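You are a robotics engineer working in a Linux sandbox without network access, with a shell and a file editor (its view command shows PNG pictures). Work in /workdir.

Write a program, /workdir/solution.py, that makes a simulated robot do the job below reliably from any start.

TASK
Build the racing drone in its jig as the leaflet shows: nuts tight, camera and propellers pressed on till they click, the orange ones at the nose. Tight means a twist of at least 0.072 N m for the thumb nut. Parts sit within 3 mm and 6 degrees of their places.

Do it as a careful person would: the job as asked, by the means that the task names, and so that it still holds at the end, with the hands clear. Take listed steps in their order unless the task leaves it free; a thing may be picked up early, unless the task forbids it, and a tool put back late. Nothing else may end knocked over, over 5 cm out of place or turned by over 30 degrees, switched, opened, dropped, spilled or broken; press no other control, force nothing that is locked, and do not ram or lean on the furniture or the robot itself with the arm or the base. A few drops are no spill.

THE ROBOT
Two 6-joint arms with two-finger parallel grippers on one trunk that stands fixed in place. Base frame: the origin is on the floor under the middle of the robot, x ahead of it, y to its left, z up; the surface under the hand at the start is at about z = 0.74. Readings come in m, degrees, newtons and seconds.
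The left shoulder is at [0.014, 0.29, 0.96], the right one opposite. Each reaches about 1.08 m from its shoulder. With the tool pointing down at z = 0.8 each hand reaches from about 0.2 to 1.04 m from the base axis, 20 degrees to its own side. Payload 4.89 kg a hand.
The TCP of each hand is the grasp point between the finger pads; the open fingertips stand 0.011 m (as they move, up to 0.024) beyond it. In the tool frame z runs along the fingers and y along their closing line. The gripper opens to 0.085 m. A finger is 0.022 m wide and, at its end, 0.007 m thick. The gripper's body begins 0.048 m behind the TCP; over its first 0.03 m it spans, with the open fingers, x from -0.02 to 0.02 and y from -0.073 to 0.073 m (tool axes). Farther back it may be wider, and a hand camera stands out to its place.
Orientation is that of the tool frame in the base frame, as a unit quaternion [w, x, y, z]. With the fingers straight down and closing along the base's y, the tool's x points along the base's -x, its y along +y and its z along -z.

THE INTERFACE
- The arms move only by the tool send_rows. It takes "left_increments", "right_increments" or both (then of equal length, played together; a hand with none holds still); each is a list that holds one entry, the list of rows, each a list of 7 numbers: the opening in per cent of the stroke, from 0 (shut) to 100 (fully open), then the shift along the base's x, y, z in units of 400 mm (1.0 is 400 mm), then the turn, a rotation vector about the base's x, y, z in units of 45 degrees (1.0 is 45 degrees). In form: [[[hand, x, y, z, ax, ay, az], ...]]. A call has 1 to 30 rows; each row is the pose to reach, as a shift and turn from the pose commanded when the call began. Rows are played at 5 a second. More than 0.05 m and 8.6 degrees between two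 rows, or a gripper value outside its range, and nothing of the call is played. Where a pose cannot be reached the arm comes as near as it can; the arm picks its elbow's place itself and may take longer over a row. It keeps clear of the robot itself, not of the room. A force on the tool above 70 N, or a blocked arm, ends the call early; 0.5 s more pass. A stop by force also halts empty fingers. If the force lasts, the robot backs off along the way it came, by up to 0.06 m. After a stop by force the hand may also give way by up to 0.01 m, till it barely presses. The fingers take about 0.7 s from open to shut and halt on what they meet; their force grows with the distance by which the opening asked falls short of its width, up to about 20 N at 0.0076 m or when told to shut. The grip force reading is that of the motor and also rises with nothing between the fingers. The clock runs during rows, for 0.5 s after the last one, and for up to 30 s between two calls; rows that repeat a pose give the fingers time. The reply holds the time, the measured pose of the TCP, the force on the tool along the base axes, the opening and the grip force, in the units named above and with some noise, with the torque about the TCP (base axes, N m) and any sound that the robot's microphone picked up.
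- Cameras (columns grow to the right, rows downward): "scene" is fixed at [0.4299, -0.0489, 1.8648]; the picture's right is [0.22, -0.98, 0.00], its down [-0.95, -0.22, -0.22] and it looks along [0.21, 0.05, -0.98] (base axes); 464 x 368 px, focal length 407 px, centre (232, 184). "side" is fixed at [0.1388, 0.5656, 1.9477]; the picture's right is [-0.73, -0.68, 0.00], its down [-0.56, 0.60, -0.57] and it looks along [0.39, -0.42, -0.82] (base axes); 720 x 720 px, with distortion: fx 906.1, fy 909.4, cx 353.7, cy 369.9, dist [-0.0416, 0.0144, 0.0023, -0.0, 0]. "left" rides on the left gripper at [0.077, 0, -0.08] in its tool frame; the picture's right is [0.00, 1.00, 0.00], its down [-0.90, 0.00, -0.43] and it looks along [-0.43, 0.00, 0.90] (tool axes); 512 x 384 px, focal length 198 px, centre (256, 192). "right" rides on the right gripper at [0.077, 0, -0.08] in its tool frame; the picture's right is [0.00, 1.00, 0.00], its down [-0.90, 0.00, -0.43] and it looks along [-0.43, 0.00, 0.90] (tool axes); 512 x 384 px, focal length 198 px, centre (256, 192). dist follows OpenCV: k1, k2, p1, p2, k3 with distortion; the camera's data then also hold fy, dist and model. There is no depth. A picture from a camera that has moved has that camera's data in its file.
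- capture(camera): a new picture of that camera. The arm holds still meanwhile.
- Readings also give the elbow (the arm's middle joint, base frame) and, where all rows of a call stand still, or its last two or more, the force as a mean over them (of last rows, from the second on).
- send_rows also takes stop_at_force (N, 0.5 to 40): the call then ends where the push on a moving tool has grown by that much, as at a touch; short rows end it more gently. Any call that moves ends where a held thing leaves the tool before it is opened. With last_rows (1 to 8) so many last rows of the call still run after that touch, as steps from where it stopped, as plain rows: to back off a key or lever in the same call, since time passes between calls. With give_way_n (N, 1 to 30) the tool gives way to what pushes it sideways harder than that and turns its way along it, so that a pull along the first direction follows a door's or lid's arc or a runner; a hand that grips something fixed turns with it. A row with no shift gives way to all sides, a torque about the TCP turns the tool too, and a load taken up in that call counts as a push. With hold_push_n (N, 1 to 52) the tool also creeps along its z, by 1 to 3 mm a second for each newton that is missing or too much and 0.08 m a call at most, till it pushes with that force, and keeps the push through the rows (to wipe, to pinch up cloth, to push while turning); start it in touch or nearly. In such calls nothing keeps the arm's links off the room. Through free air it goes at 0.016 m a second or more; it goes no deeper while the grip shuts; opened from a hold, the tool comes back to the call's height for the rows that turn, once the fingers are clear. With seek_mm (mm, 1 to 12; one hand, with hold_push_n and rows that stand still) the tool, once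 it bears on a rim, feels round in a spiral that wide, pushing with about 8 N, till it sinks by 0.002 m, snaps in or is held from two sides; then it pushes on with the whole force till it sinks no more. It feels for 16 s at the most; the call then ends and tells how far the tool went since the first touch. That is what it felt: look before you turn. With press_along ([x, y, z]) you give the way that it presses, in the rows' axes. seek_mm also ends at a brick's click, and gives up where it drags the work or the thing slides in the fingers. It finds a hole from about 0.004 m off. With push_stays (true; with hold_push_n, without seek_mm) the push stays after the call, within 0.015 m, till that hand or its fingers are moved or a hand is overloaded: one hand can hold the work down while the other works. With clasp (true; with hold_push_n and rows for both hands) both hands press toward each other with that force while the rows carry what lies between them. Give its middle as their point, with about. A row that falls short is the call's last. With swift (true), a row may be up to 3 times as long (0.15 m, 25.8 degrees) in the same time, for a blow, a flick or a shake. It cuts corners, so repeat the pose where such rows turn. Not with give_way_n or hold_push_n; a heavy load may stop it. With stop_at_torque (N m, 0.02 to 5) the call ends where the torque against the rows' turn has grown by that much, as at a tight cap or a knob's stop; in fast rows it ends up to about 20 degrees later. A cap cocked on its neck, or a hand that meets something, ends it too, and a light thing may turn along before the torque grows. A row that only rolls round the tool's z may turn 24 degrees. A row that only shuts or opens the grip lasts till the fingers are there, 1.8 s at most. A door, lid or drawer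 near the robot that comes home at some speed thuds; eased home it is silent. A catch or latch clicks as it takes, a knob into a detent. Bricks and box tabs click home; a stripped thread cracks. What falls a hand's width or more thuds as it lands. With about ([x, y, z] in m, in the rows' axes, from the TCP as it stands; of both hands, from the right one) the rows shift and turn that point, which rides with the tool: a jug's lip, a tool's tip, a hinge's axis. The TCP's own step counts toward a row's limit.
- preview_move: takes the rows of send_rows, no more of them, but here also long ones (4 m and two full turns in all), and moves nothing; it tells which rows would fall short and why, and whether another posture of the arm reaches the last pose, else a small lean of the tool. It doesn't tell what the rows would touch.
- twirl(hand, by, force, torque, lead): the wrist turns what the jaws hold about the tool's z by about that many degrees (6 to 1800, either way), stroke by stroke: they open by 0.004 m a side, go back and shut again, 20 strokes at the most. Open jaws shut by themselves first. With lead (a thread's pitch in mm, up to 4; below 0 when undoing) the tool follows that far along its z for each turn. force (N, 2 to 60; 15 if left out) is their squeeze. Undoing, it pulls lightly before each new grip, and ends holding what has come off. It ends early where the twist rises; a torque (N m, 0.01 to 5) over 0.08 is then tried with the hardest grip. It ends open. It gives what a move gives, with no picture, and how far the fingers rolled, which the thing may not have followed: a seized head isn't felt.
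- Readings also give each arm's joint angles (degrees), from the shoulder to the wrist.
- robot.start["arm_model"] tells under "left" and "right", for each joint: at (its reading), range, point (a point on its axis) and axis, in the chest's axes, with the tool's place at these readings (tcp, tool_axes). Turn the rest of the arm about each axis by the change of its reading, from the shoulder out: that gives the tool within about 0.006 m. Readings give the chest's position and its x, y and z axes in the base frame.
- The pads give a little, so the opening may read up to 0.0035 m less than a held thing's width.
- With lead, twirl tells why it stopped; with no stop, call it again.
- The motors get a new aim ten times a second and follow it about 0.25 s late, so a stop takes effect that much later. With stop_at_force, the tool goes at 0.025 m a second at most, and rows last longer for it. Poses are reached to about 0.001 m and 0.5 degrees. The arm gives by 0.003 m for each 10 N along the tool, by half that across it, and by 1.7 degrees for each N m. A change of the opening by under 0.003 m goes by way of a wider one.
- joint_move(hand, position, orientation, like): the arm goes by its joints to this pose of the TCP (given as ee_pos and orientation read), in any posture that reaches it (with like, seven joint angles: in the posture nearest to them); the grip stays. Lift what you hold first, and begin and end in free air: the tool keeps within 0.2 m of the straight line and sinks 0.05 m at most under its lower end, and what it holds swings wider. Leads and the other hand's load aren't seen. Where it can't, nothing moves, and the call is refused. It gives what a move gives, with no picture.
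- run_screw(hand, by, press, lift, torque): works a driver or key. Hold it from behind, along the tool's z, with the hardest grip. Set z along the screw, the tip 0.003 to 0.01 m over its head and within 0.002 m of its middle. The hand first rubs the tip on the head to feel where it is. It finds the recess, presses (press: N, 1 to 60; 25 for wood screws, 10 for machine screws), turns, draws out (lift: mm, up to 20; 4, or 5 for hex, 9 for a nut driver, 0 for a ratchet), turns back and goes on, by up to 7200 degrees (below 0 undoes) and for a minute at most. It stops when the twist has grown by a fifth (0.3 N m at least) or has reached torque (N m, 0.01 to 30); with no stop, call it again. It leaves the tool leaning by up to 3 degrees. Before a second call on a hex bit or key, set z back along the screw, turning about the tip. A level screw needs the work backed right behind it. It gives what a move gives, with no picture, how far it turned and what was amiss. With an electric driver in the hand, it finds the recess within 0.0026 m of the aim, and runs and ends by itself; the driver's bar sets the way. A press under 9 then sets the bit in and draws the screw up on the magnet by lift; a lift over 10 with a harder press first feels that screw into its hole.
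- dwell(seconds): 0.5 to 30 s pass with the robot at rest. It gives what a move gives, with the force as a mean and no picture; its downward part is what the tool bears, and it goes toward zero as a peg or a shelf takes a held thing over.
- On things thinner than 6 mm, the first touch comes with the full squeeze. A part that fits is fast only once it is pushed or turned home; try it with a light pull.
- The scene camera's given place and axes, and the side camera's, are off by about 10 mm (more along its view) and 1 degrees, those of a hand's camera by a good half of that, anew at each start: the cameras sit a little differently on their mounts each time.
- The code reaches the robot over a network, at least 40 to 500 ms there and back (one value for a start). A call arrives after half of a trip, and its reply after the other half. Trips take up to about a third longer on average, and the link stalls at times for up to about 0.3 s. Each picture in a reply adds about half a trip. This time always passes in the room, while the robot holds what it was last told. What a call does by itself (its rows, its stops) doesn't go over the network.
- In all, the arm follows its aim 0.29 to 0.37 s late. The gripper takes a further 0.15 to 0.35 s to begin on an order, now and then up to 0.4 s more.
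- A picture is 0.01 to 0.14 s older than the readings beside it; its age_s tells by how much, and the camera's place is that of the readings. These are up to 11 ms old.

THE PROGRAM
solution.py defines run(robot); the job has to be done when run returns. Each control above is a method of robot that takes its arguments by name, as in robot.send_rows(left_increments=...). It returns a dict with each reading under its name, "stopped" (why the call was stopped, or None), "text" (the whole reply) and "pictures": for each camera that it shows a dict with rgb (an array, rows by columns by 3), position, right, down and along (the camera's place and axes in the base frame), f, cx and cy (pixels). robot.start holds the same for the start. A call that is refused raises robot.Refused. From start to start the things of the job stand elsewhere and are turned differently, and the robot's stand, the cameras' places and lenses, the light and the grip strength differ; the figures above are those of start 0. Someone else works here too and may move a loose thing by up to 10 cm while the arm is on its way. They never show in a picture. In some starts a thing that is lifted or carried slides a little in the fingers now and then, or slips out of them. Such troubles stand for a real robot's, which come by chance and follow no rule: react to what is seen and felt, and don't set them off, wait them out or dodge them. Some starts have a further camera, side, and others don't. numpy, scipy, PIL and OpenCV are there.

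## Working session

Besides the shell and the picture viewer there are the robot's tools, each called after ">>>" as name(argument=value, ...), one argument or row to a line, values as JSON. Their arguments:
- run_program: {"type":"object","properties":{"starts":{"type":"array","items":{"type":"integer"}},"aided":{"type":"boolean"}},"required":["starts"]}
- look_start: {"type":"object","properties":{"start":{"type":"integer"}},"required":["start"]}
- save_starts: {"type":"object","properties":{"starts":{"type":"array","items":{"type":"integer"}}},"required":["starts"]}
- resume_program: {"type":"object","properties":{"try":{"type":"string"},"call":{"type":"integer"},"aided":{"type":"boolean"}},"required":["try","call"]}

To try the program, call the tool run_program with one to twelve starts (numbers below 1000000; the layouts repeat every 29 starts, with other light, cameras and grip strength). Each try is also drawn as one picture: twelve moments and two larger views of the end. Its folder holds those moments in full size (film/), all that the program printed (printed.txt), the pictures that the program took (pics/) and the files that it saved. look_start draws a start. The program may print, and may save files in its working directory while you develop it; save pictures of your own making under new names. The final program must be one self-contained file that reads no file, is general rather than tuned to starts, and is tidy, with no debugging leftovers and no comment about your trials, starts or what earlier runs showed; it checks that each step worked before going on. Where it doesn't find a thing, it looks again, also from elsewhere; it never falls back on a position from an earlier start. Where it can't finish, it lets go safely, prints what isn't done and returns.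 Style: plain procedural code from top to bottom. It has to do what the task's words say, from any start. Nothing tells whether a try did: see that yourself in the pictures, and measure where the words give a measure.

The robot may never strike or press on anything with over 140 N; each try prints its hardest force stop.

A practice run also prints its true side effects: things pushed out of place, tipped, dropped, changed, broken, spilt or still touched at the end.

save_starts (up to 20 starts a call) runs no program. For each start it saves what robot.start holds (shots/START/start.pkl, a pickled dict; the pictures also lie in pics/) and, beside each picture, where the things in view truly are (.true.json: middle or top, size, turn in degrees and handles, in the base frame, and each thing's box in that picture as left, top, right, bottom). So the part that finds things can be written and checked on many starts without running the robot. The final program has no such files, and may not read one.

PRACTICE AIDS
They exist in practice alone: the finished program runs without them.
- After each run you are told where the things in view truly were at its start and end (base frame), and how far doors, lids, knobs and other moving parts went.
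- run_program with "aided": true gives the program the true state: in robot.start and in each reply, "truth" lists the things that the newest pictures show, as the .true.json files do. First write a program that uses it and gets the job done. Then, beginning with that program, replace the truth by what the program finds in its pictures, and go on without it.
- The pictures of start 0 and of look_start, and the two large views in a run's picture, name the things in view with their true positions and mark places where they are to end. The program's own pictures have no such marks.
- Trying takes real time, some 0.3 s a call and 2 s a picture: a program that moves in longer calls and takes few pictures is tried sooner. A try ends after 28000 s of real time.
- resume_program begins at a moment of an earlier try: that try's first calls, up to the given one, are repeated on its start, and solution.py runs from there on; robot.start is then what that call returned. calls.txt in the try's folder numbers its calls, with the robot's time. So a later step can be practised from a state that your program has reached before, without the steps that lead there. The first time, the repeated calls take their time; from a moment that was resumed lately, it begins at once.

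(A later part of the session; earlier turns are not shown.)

```bash
cd /workdir; grep -v "at grip\|settled\|hover" runs/011_start0/out.txt | cut -c1-190 | head -120
```

```text
jig [766.86 -29.96 740.    -0.2 ] stock [('top plate', 0.82), ('arm', 0.73), ('arm', 0.74), ('arm', 0.72), ('arm', 0.63), ('speed controller', 0.53), ('camera', 0.68), ('orange propeller', 0
CHECKPOINT 48 built 0 cpu 12
MOVE arm right final 13 [453.4  247.85 740.   -40.29] tool -40.29230830103433 [-0. -0.] -> [766.86 -29.96 764.5  -45.2 ] -45.19979512934974 [-0. -0.]
  examine arm [ 0.79 -0.63  0.63 -0.62] [453.73 247.35 740.   -40.5 ] 0.8 moved [ 0.15 -0.71  0.  ]
  examine arm [ 0.7  -0.4   0.52 -0.41] [453.75 247.65 740.   -40.55] 0.75 moved [-0.02  0.25  0.  ]
  #55 t=104.7 shut: err [0.78 0.41 0.05] F [0.6 0.4 0.2] gap 16.0
  load [0.21 0.25 0.  ] [ 0.  0. -0.] 0.65 0.67
  load [0.19 0.11 0.33] [0.01 2.73 0.24] 0.78 0.63
  load [-0.21  0.22  0.  ] [-0. -0. -0.] 0.48 0.64
  load [0.28 0.11 0.39] [0.   2.55 0.22] 0.59 0.63
  #62 t=117.3 touch 0.3 side [0.53 0.19]: err [0. 0. 0.] F [-0.2  0.3  0.9] gap 16.0 stopped in row 16 (right hand): the force on the tool changed by as much as was asked; the commanded pose
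  seated [ 0.91  0.93  0.   -0.21] 0.56 0.58
CHECKPOINT 65 built 1 cpu 13
MOVE arm left final 8 [579.12 -13.96 740.   119.16] tool -60.842184755202915 [-0. -0.] -> [766.86 -29.96 764.5   44.8 ] -135.19979512934975 [-0.  0.]
  examine arm [ 0.71 -0.62  0.42 -0.61] [578.43 -13.68 740.   119.13] 0.71 moved [-0.67  0.3   0.  ]
  examine arm [ 0.72 -0.37  0.42 -0.38] [578.39 -13.85 740.   119.13] 0.71 moved [-0.04 -0.17  0.  ]
  #75 t=139.3 shut: err [-0.08 -0.45  0.25] F [ 0.9  0.2 -0.2] gap 16.0
  load [-0.22  0.06  0.  ] [ 0. -0. -0.] 0.67 0.63
  load [-0.36  0.08  0.37] [ 0.03 -0.47 -0.14] 0.77 0.61
  load [-0.42 -0.08  0.  ] [-0. -0. -0.] 0.64 0.5
  load [-0.52 -0.05  0.51] [-0.16 -0.5  -0.22] 0.69 0.52
  #85 t=156.6 touch 0.4 side [-0.1  -0.47]: err [0. 0. 0.] F [0.  0.5 0.3] gap 16.0 stopped in row 16 (left hand): the force on the tool changed by as much as was asked; the commanded pose n
  seated [-0.8  0.1  0.   0. ] 0.47 0.55
CHECKPOINT 88 built 2 cpu 14
MOVE arm left final 4 [841.52 273.02 740.   -98.43] tool -98.42817493552505 [-0.  0.] -> [ 766.86  -29.96  764.5  -135.2 ] -135.19979512934975 [-0.  0.]
  examine arm [ 0.93 -0.61  0.54 -0.61] [841.57 273.13 740.   -98.42] 0.93 moved [0.06 0.11 0.  ]
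  examine arm [ 0.86 -0.56  0.49 -0.44] [841.65 273.11 740.   -98.44] 0.9 moved [ 0.06 -0.01  0.  ]
  #95 t=170.8 shut: err [ 0.33 -0.11  0.15] F [ 0.6 -0.1  0. ] gap 16.1
  load [-0.24  0.26  0.  ] [-0.  0. -0.] 0.87 0.68
  load [-0.16  0.1  -0.37] [-0.03  0.59  0.25] 0.89 0.72
  load [-0.64  0.22  0.  ] [-0.  0. -0.] 0.54 0.51
  load [-0.35  0.13  0.79] [-0.01  2.29  0.16] 0.62 0.53
  #105 t=187.7 touch 0.5 side [0.08 0.39]: err [0. 0. 0.] F [ 0.6 -0.3  0.1] gap 16.1 stopped in row 16 (left hand): the force on the tool changed by as much as was asked; the commanded pose
  seated [ 0.3  -0.46  0.    0.15] 0.37 0.44
CHECKPOINT 108 built 3 cpu 15
MOVE arm left aside 22 [909.44 -62.74 740.    73.01] tool -16.98660469453569 [ -3.51 -11.48] -> [ 513.43 -164.81  740.     60.  ] -30.00000000000001 [ -6.   -10.39]
  examine arm [ 0.8  -0.45  0.51 -0.53] [909.54 -62.73 740.    73.22] 0.68 moved [-0.15  0.09  0.  ]
  examine arm [ 0.84 -0.36  0.54 -0.54] [909.7  -62.84 740.    73.36] 0.74 moved [-0.02 -0.05  0.  ]
  #115 t=204.4 shut: err [ 0.16 -0.48 -0.07] F [0.7 0.5 0.4] gap 28.0
  #118 t=211.5 put down: err [0. 0. 0.] F [ 1.4 -0.4  0.6] gap 28.0 stopped in row 6 (left hand): the force on the tool changed by as much as was asked; the commanded pose now lies on the ro
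MOVE arm right final 8 [ 513.43 -164.81  740.     60.  ] tool 59.99999999999999 [ 0. -0.] -> [766.86 -29.96 764.5  134.8 ] 134.80020487065025 [0. 0.]
  examine arm [ 0.74 -0.61  0.43 -0.61] [ 512.98 -165.05  740.     59.73] 0.75 moved [-0.16 -0.42  0.  ]
  examine arm [ 0.87 -0.49  0.57 -0.53] [ 512.97 -165.04  740.     59.7 ] 0.81 moved [ 0.02 -0.01  0.  ]
  #131 t=234.6 shut: err [-0.04 -0.32 -0.55] F [-0.5  0.3  0.1] gap 16.0
  load [0.  0.2 0. ] [-0.  0.  0.] 0.69 0.77
  load [0.03 0.14 0.12] [0.02 2.63 0.17] 0.83 0.76
  load [-0.09  0.23 -0.  ] [ 0. -0. -0.] 0.56 0.52
  load [-0.07  0.12  0.27] [0.02 2.63 0.2 ] 0.71 0.54
  #138 t=247.2 touch 0.3 side [0.42 0.08]: err [0. 0. 0.] F [ 0.1 -0.5  1.1] gap 16.0 stopped in row 16 (right hand): the force on the tool changed by as much as was asked; the commanded pos
  seated [ 0.03  0.08  0.   -0.15] 0.51 0.47
CHECKPOINT 141 built 4 cpu 18
MOVE speed controller left final 16 [590.96 340.31 740.   -67.68] tool -67.6754025723619 [-0. -0.] -> [766.86 -29.96 769.5   -0.2 ] -0.19979512934973956 [-0. -0.]
  examine speed controller [0.88 0.58 0.45 0.59] [590.96 340.16 740.   -67.95] 0.85 moved [-0.   -0.19  0.  ]
  examine speed controller [0.91 0.55 0.52 0.63] [591.26 339.71 740.   -67.97] 0.9 moved [ 0.3  -0.46  0.  ]
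  #152 t=272.1 shut: err [ 0.34  0.19 -0.17] F [0.2 0.4 0.4] gap 41.8
  load [-0.86  0.24  0.  ] [-0. -0.  0.] 0.77 0.86
  load [-0.45  0.18 -0.35] [ 0.05  0.93 -0.18] 0.85 0.84
  load [-0.95  0.24 -0.  ] [ 0. -0.  0.] 0.75 0.72
  load [-0.43  0.17 -0.4 ] [ 0.05  1.   -0.22] 0.71 0.71
  #163 t=290.0 touch 1.3 side [0.59 0.06]: err [0. 0. 0.] F [-0.1  0.1  0.9] gap 41.8 stopped in row 10 (left hand): the force on the tool changed by as much as was asked; the commanded pose
  seated [2.52 0.16 0.   0.75] 0.59 0.44
CHECKPOINT 166 built 5 cpu 19
MOVE flight controller left final 11 [748.67 289.95 740.     8.21] tool 8.205498001407667 [ 0. -0.] -> [766.86 -29.96 778.5   -0.2 ] -0.19979512934973956 [-0. -0.]
  examine flight controller [0.65 0.41 0.44 0.42] [749.1  290.29 740.     8.14] 0.65 moved [0.43 0.33 0.  ]
  examine flight controller [0.67 0.5  0.5  0.51] [749.25 290.21 740.     8.33] 0.68 moved [ 0.15 -0.07  0.  ]
  #173 t=304.9 shut: err [0.65 0.09 0.31] F [1.  0.7 0.2] gap 37.7
  load [ 0.03  0.08 -0.  ] [-0. -0.  0.] 0.92 0.57
  load [ 0.1   0.08 -0.05] [ 0.03  0.34 -0.  ] 0.92 0.56
  load [-0.01  0.08 -0.  ] [-0.  0.  0.] 0.75 0.35
  load [-0.12  0.08  0.11] [ 0.01 -0.16 -0.01] 0.73 0.35
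  #184 t=321.8 touch 1.4 side [ 0.48 -0.63]: err [0. 0. 0.] F [-0.2  1.1  0.8] gap 37.7 stopped in row 8 (left hand): the force on the tool changed by as much as was asked; the commanded pos
  seated [ 1.21 -0.22  0.    0.11] 1.0 -0.06
CHECKPOINT 187 built 6 cpu 20
MOVE camera left aside 33 [1036.52  237.62  740.    141.42] tool -38.57521010319581 [-14.96 -18.76] -> [736.23 128.18 740.   150.  ] -29.999999999999996 [-12.   -20.78]
  examine camera [0.88 0.56 0.4  0.6 ] [1036.13  238.09  740.    141.91] 0.9 moved [-0.36  0.51  0.  ]
  examine camera [0.92 0.61 0.42 0.62] [1036.15  238.03  740.    141.84] 0.91 moved [ 0.01 -0.06  0.  ]
  #194 t=337.5 shut: err [-0.58 -0.52 -0.06] F [ 0.5  0.4 -0.4] gap 19.3
  #197 t=344.2 put down: err [0. 0. 0.] F [0.2 0.7 1.6] gap 19.3 stopped in row 6 (left hand): the force on the tool changed by as much as was asked; the commanded pose now lies on the row's
MOVE camera left final 8 [736.23 128.18 740.   150.  ] tool -30.000000000000004 [-0. -0.] -> [716.06 -29.79 764.5   -0.2 ] 179.80020487065025 [0. 0.]
  examine camera [0.83 0.5  0.38 0.49] [735.58 128.47 740.   149.95] 0.88 moved [-0.65  0.3   0.  ]
  examine camera [0.84 0.56 0.4  0.74] [735.71 128.38 740.   149.84] 0.84 moved [ 0.12 -0.11  0.  ]
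  #206 t=358.0 shut: err [ 0.39 -0.08  0.21] F [0.  0.2 1.2] gap 18.7
  load [-0.56  0.06  0.  ] [ 0. -0. -0.] 0.92 0.77
  load [ 0.08  0.09 -0.37] [ 0.04 -3.41 -0.08] 0.92 0.79
  load [-0.06  0.16  0.  ] [-0. -0. -0.] 0.73 0.67
  load [ 0.98  0.13 -1.21] [ 0.02 -1.69 -0.04] 0.85 0.66
  #218 t=378.0 touch 0.9 side [-0.28 -0.02]: err [0. 0. 0.] F [0.5 0.  1.7] gap 18.7 heard: snap stopped in row 6 (left hand): the force on the tool changed by as much as was asked; the comm
  #219 t=379.3 press 0.9: err [0. 0. 0.] F [ 0.6 -0.6 -0.1] gap 18.7 stopped in row 3 (left hand): the force on the tool changed by as much as was asked; the commanded pose now lies on the r
  #220 t=380.6 press 0.9: err [0. 0. 0.] F [-1.1 -0.1  1.4] gap 18.7 stopped in row 3 (left hand): the force on the tool changed by as much as was asked; the commanded pose now lies on the r
  #221 t=381.9 press 0.9: err [0. 0. 0.] F [-0.1  0.  -0.6] gap 18.7 stopped in row 3 (left hand): the force on the tool changed by as much as was asked; the commanded pose now lies on the r
  #222 t=383.2 press 0.9: err [0. 0. 0.] F [0.5 0.4 1.2] gap 18.7 stopped in row 3 (left hand): the force on the tool changed by as much as was asked; the commanded pose now lies on the row'
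  #223 t=384.6 eased 0.9: err [ 0.    0.   -0.34] F [0.4 0.2 0.8] gap 18.7
  seated [-1.52  0.11  0.    0.01] 0.46 0.51
CHECKPOINT 226 built 7 cpu 22
MOVE standoff right final 11 [ 630.89 -268.77  739.8    -5.33] tool -5.3330613470249935 [-0. -0.] -> [800.98   3.92 769.5   -0.2 ] -0.19979512934973956 [-0. -0.]
  examine standoff [0.86 0.86 0.86 0.86] [ 630.8  -269.27  739.8     0.3 ] 0.87 moved [-0.09 -0.49  0.  ]
  examine standoff [0.87 0.87 0.87 0.87] [ 630.79 -269.17  739.8     3.26] 0.86 moved [-0.01  0.1   0.  ]
  #235 t=407.3 shut: err [-0.19  0.37 -0.5 ] F [ 0.1 -0.7  0.7] gap 11.1
  load [-0.09  0.17 -0.  ] [ 0. -0. -0.] 1.0 0.73
  load [-0.02  0.1   0.14] [-0.08 -0.79 -0.  ] 1.0 0.77
  load [-0.04  0.14 -0.  ] [-0.  0.  0.] 1.0 0.73
  load [-0.05  0.1   0.2 ] [-0.07 -0.82 -0.  ] 1.0 0.73
  #245 t=423.8 touch 1.2 side [0.19 0.18]: err [0. 0. 0.] F [1.  0.2 0.3] gap 11.1 stopped in row 14 (right hand): the force on the tool changed by as much as was asked; the commanded pose n
  seated [ 0.45 -0.03  0.    0.06] 0.79 0.48
CHECKPOINT 248 built 8 cpu 23
MOVE standoff right final 11 [ 757.79 -406.42  739.8     6.45] tool 6.454171251963581 [ 0. -0.] -> [732.98   4.16 769.5   -0.2 ] -0.19979512934973956 [-0. -0.]
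  examine standoff [0.78 0.78 0.78 0.78] [ 758.96 -406.73  739.8     7.71] 0.8 moved [ 1.17 -0.31  0.  ]
  examine standoff [0.82 0.82 0.82 0.82] [ 758.82 -406.71  739.8    -1.78] 0.82 moved [-0.14  0.02  0.  ]
  #255 t=439.8 shut: err [ 0.08 -0.39  0.  ] F [-0.4 -0.2  0.4] gap 11.2
  load [ 0.25 -0.09  0.  ] [ 0.  0. -0.] 1.0 0.78
  load [ 0.2  -0.07  0.22] [ 0.06 -0.45  0.  ] 1.0 0.78
  load [0.87 0.07 0.  ] [ 0. -0.  0.] 0.5 0.62
  load [0.37 0.02 0.5 ] [-0.03 -1.22 -0.  ] 0.5 0.6
  #263 t=453.7 touch 1.0 side [0.73 0.14]: err [0. 0. 0.] F [-1.4 -0.2  0.3] gap 11.2 stopped in row 15 (right hand): the force on the tool changed by as much as was asked; the commanded pos
  seated [0.63 1.05 0.   0.07] 0.63 0.49
CHECKPOINT 266 built 9 cpu 25
MOVE standoff right final 20 [916.7  -84.63 739.8   12.56] tool -2.438783432388625 [-0.34 -7.99] -> [732.74 -63.84 769.5   -0.2 ] -15.199795129349736 [-2.1  -7.72]
  examine standoff [0.87 0.87 0.87 0.87] [916.09 -84.57 739.8   10.99] 0.87 moved [-0.61  0.06  0.  ]
  examine standoff [0.91 0.91 0.91 0.91] [916.08 -84.73 739.8    2.01] 0.89 moved [-0.01 -0.16  0.  ]
  #273 t=468.3 shut: err [0.15 0.04 0.51] F [ 0.7  0.5 -1.1] gap 11.0
```

```bash
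cd /workdir; grep -v "at grip\|settled\|hover\|examine\|  load" runs/011_start0/out.txt | sed 's/stopped in row.*//; s/err \[0. 0. 0.\]//' | cut -c1-330 | sed -n '56,200p' | grep -v "press\|eased" | head -70; grep "^  #21[89]" runs/011_start0/out.txt | cut -c80-
```

```text
  #263 t=453.7 touch 1.0 side [0.73 0.14]:  F [-1.4 -0.2  0.3] gap 11.2 
  seated [0.63 1.05 0.   0.07] 0.63 0.49
CHECKPOINT 266 built 9 cpu 25
MOVE standoff right final 20 [916.7  -84.63 739.8   12.56] tool -2.438783432388625 [-0.34 -7.99] -> [732.74 -63.84 769.5   -0.2 ] -15.199795129349736 [-2.1  -7.72]
  #273 t=468.3 shut: err [0.15 0.04 0.51] F [ 0.7  0.5 -1.1] gap 11.0
  #279 t=477.6 touch 0.9 side [-0.14 -0.6 ]:  F [-0.7  0.9  0.8] gap 11.0 
  seated [-0.06 -0.94  0.   -0.62] 0.71 0.53
CHECKPOINT 282 built 10 cpu 26
MOVE standoff right final 23 [ 753.5  -492.09  739.8     7.71] tool -67.29115401142867 [-7.38 -3.09] -> [800.74 -64.08 769.5   14.8 ] -60.19979512934977 [-6.94 -3.98]
  no room
MOVE standoff right final 18 [ 754.56 -492.65  739.8    12.11] tool -77.89369311858293 [-7.82 -1.68] -> [800.74 -64.08 769.5   14.8 ] -75.19979512934975 [-7.73 -2.04]
  #293 t=497.3 shut: err [0.26 0.25 0.21] F [ 0.3  0.  -0.8] gap 12.1
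  #301 t=511.3 touch 1.1 side [0.18 0.11]:  F [-1.  -0.4  0.9] gap 12.1 
  seated [-0.45 -0.67  0.    0.02] 0.95 0.58
CHECKPOINT 304 built 11 cpu 28
MOVE top plate right final 6 [ 640.99 -458.42  740.     46.47] tool -43.52948389853411 [-0. -0.] -> [766.86 -29.96 799.5   -0.2 ] -90.19979512934975 [-0.  0.]
  #311 t=526.7 shut: err [-0.08 -0.41  0.06] F [0.2 0.5 0. ] gap 40.1
  #322 t=544.1 touch 1.4 side [-0.26  0.19]:  F [0.4 0.7 1. ] gap 40.1 
  seated [-0.54 -0.46  0.   -0.31] 0.57 0.44
CHECKPOINT 325 built 12 cpu 29
MOVE nut right final 11 [ 876.51 -365.99  739.3     2.42] tool -87.58178964397453 [-0. -0.] -> [800.98   3.92 802.5   -0.2 ] -90.19979512934975 [-0.  0.]
  #332 t=558.9 shut: err [0.08 0.12 0.03] F [ 0.  -0.6  0.5] gap 14.0
  #340 t=570.6 touch 4.6 side [-0.28 -0.23]:  F [-0.6 -1.1  0.8] gap 14.0 
  #341 t=621.1 twirl 3.4:  F [ 0.3  0.6 -0.6] gap 22.2 fingers rolled: 720.0 strokes: 5
  #343 t=672.2 twirl 1.9:  F [-0.1 -0.3 -0.7] gap 22.2 fingers rolled: 720.0 strokes: 5
  #345 t=723.0 twirl 1.3:  F [ 0.5 -0.7  0.3] gap 22.2 fingers rolled: 720.0 strokes: 5
  #347 t=744.5 twirl 1.2:  F [ 0.  -1.1 -0.9] gap 22.2 fingers rolled: 16.0 strokes: 2 stopped: the twist at the wrist rose to the torque asked for
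  seated [0.43 0.83 0.   0.01] 0.82 0.72
CHECKPOINT 351 built 13 cpu 31
MOVE nut right final 12 [ 852.11 -414.46  739.3     4.36] tool 79.36283290372874 [ 0. -0.] -> [732.98   4.16 802.5   14.8 ] 89.80020487065026 [ 0. -0.]
  #358 t=759.7 shut: err [-0.13  0.05 -0.27] F [-0.5 -0.1  0.8] gap 14.3
  #365 t=769.8 touch 9.8 side [-0.48  0.23]:  F [ 0.4 -0.9  1.5] gap 14.3 
  #366 t=812.7 twirl 9.3:  F [1.3 0.1 0.1] gap 22.6 fingers rolled: 720.0 strokes: 5
  #368 t=869.0 twirl 7.4:  F [-0.6 -0.1 -0.3] gap 22.6 fingers rolled: 720.0 strokes: 5
  #370 t=925.6 twirl 6.6:  F [-0.6 -0.8  0.5] gap 22.6 fingers rolled: 720.0 strokes: 5
  #372 t=959.7 twirl 6.2:  F [-0.4 -0.1  0.7] gap 22.6 fingers rolled: 221.0 strokes: 4 stopped: the twist at the wrist rose to the torque asked for
  seated [ 0.58  0.61  0.   -0.13] 0.82 0.88
CHECKPOINT 376 built 14 cpu 33
MOVE nut right aside 17 [ 971.61 -272.3   739.3    -4.61] tool 40.391189380724235 [ 7.78 -9.14] -> [620. -90. 740.   0.] 44.99999999999999 [ 8.49 -8.49]
  #383 t=976.4 shut: err [ 0.39  0.62 -0.12] F [ 0.2 -0.4 -0.2] gap 14.0
  #386 t=983.5 put down:  F [0.1 0.2 0.2] gap 14.0 
MOVE nut right final 9 [620. -90. 740.   0.] tool 29.999999999999996 [ 0. -0.] -> [732.74 -63.84 802.5   -0.2 ] 29.80020487065026 [ 0. -0.]
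  #395 t=997.4 shut: err [-0.1  -0.45 -0.17] F [ 0.4  0.4 -0.7] gap 14.7
  #403 t=1007.8 touch 4.5 side [0.32 0.49]:  F [0.8 0.8 0.4] gap 14.7 
  #404 t=1058.9 twirl 3.6:  F [ 0.8 -0.1  0.9] gap 22.8 fingers rolled: 720.0 strokes: 6
  #406 t=1111.2 twirl 2.8:  F [-0.5 -0.4  0.7] gap 23.2 fingers rolled: 720.0 strokes: 6
  #408 t=1171.9 twirl 1.9:  F [-0.3 -0.1  0.3] gap 22.5 fingers rolled: 720.0 strokes: 7
  #410 t=1184.7 twirl 1.9:  F [ 0.6 -0.1 -0.4] gap 22.5 fingers rolled: 1.0 strokes: 2 stopped: the twist at the wrist rose to the torque asked for
  seated [ 0.63 -0.44  0.   -0.11] 0.68 0.84
CHECKPOINT 414 built 15 cpu 36
MOVE nut right aside 18 [ 975.13 -372.28  739.3     7.62] tool 22.61503438333565 [  4.61 -11.08] -> [ 620. -114.  740.    0.] 14.999999999999998 [  3.11 -11.59]
  #421 t=1201.2 shut: err [-0.43  0.14  0.38] F [ 0.   1.2 -1.3] gap 13.9
  #424 t=1208.5 put down:  F [ 0.  -0.2  0.5] gap 13.9 
MOVE nut right final 9 [ 620. -114.  740.    0.] tool 0.0 [ 0. -0.] -> [800.74 -64.08 802.5  -15.2 ] -15.199795129349733 [-0. -0.]
  #433 t=1222.4 shut: err [-0.59  0.49  0.23] F [ 0.2 -0.2  0.3] gap 14.7
  #440 t=1231.6 touch 4.7 side [ 0.22 -0.17]:  F [0.2 0.  1.1] gap 14.7 
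  #441 t=1284.0 twirl 3.5:  F [-0.3 -0.1 -0.1] gap 23.2 fingers rolled: 720.0 strokes: 6
  #443 t=1336.0 twirl 2.2:  F [-0.7  0.  -0.1] gap 22.4 fingers rolled: 720.0 strokes: 6
  #445 t=1396.8 twirl 1.4:  F [-0.2  0.6 -0.2] gap 22.4 fingers rolled: 680.0 strokes: 7 stopped: the twist at the wrist rose to the torque asked for
  seated [ 0.17  0.19  0.   -0.05] 0.82 0.85
CHECKPOINT 449 built 16 cpu 39
MOVE teal propeller right final 15 [ 788.11 -232.51  740.     92.53] tool 62.53476381912002 [ 7.1  -3.69] -> [855.55  58.12 789.5   44.8 ] 14.800204870650226 [ 2.04 -7.73]
  #456 t=1412.2 shut: err [ 0.08 -0.4   0.43] F [-1.1 -0.5 -0.9] gap 14.8
  #465 t=1425.1 touch 9.3 side [0.28 0.14]:  F [-0.6  0.4  1. ] gap 14.8 
  #470 t=1433.0 touch 8.5 side [ 0.48 -0.06]:  F [-1.1 -0.4  1.1] gap 14.8 
  #476 t=1442.2 touch 9.4 side [-0.32  0.64]:  F [ 1.1 -0.3  0.9] gap 14.8 
  #479 t=1446.8 touch 9.6 side [ 0.18 -0.16]:  F [0.1 0.5 0.4] gap 14.8 
  #481 t=1449.9 touch 8.0 side [0.58 0.14]:  F [ 0.2 -0.5  0.7] gap 14.8 
  seated [-0.45 -0.85  0.    0.34] 0.85 0.09
CHECKPOINT 489 built 17 cpu 41
 18.7 heard: snap stopped in row 6 (left hand): the force on the tool changed by as much as was asked; the commanded pose now lies on the row's line, as far along as the tool got
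 row 3 (left hand): the force on the tool changed by as much as was asked; the commanded pose now lies on the row's line, as far along as the tool got
```

View /workdir/runs/011_start0/film.png

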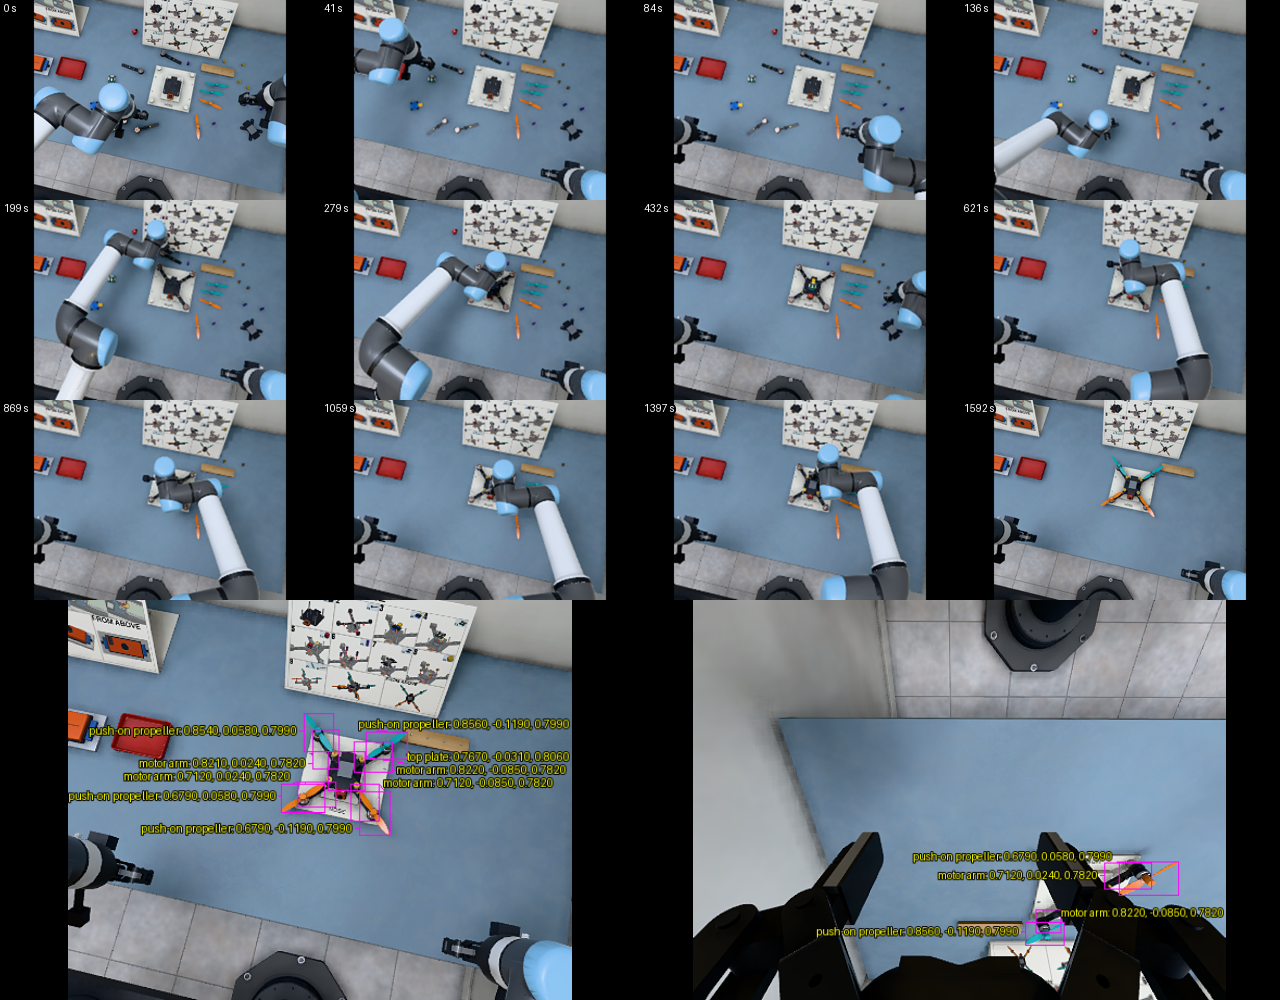

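```bash
cd /workdir; ls; ls src dev runs; wc -l src/*; nproc; free -g
```

```text
__pycache__
dev
mk.sh
pics
runs
shots
solution.py
src
start0
tmp
dev:
cal5.py
dims.py
dims2.py
dims3.py
f_base.py
f_jig.py
fitdev.py
geo.py
lg.py
lib0.py
logs.py
mont.py
sol.py
t1.py
t10.py
t2.py
t3.py
t4.py
t5.py
t6.py
t7.py
t8.py
t9.py
v1.py
v2.py
v3.py
v4.py

runs:
003_start0
004_start0
005_start0
006_start10
006_start23
006_start3
006_start9
007_start0
008_start0
009_start0
010_start0
010_start1
010_start10
010_start14
010_start19
010_start23
010_start27
010_start3
010_start4
010_start9
011_start0
011_start4

src:
a_base.py
b_shapes.py
c_sight.py
d_jig.py
e_stock.py
f_plan.py
g_work.py
x1.py
x2.py
x3.py
x4.py
x5.py
x_common.py
z_log.py
  226 src/a_base.py
  145 src/b_shapes.py
  203 src/c_sight.py
   98 src/d_jig.py
  142 src/e_stock.py
  209 src/f_plan.py
  239 src/g_work.py
   20 src/x1.py
   26 src/x2.py
   32 src/x3.py
   16 src/x4.py
    9 src/x5.py
   29 src/x_common.py
   45 src/z_log.py
 1439 total
2
               total        used        free      shared  buff/cache   available
Mem:               3           0           3           0           0           3
Swap:              0           0           0
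```

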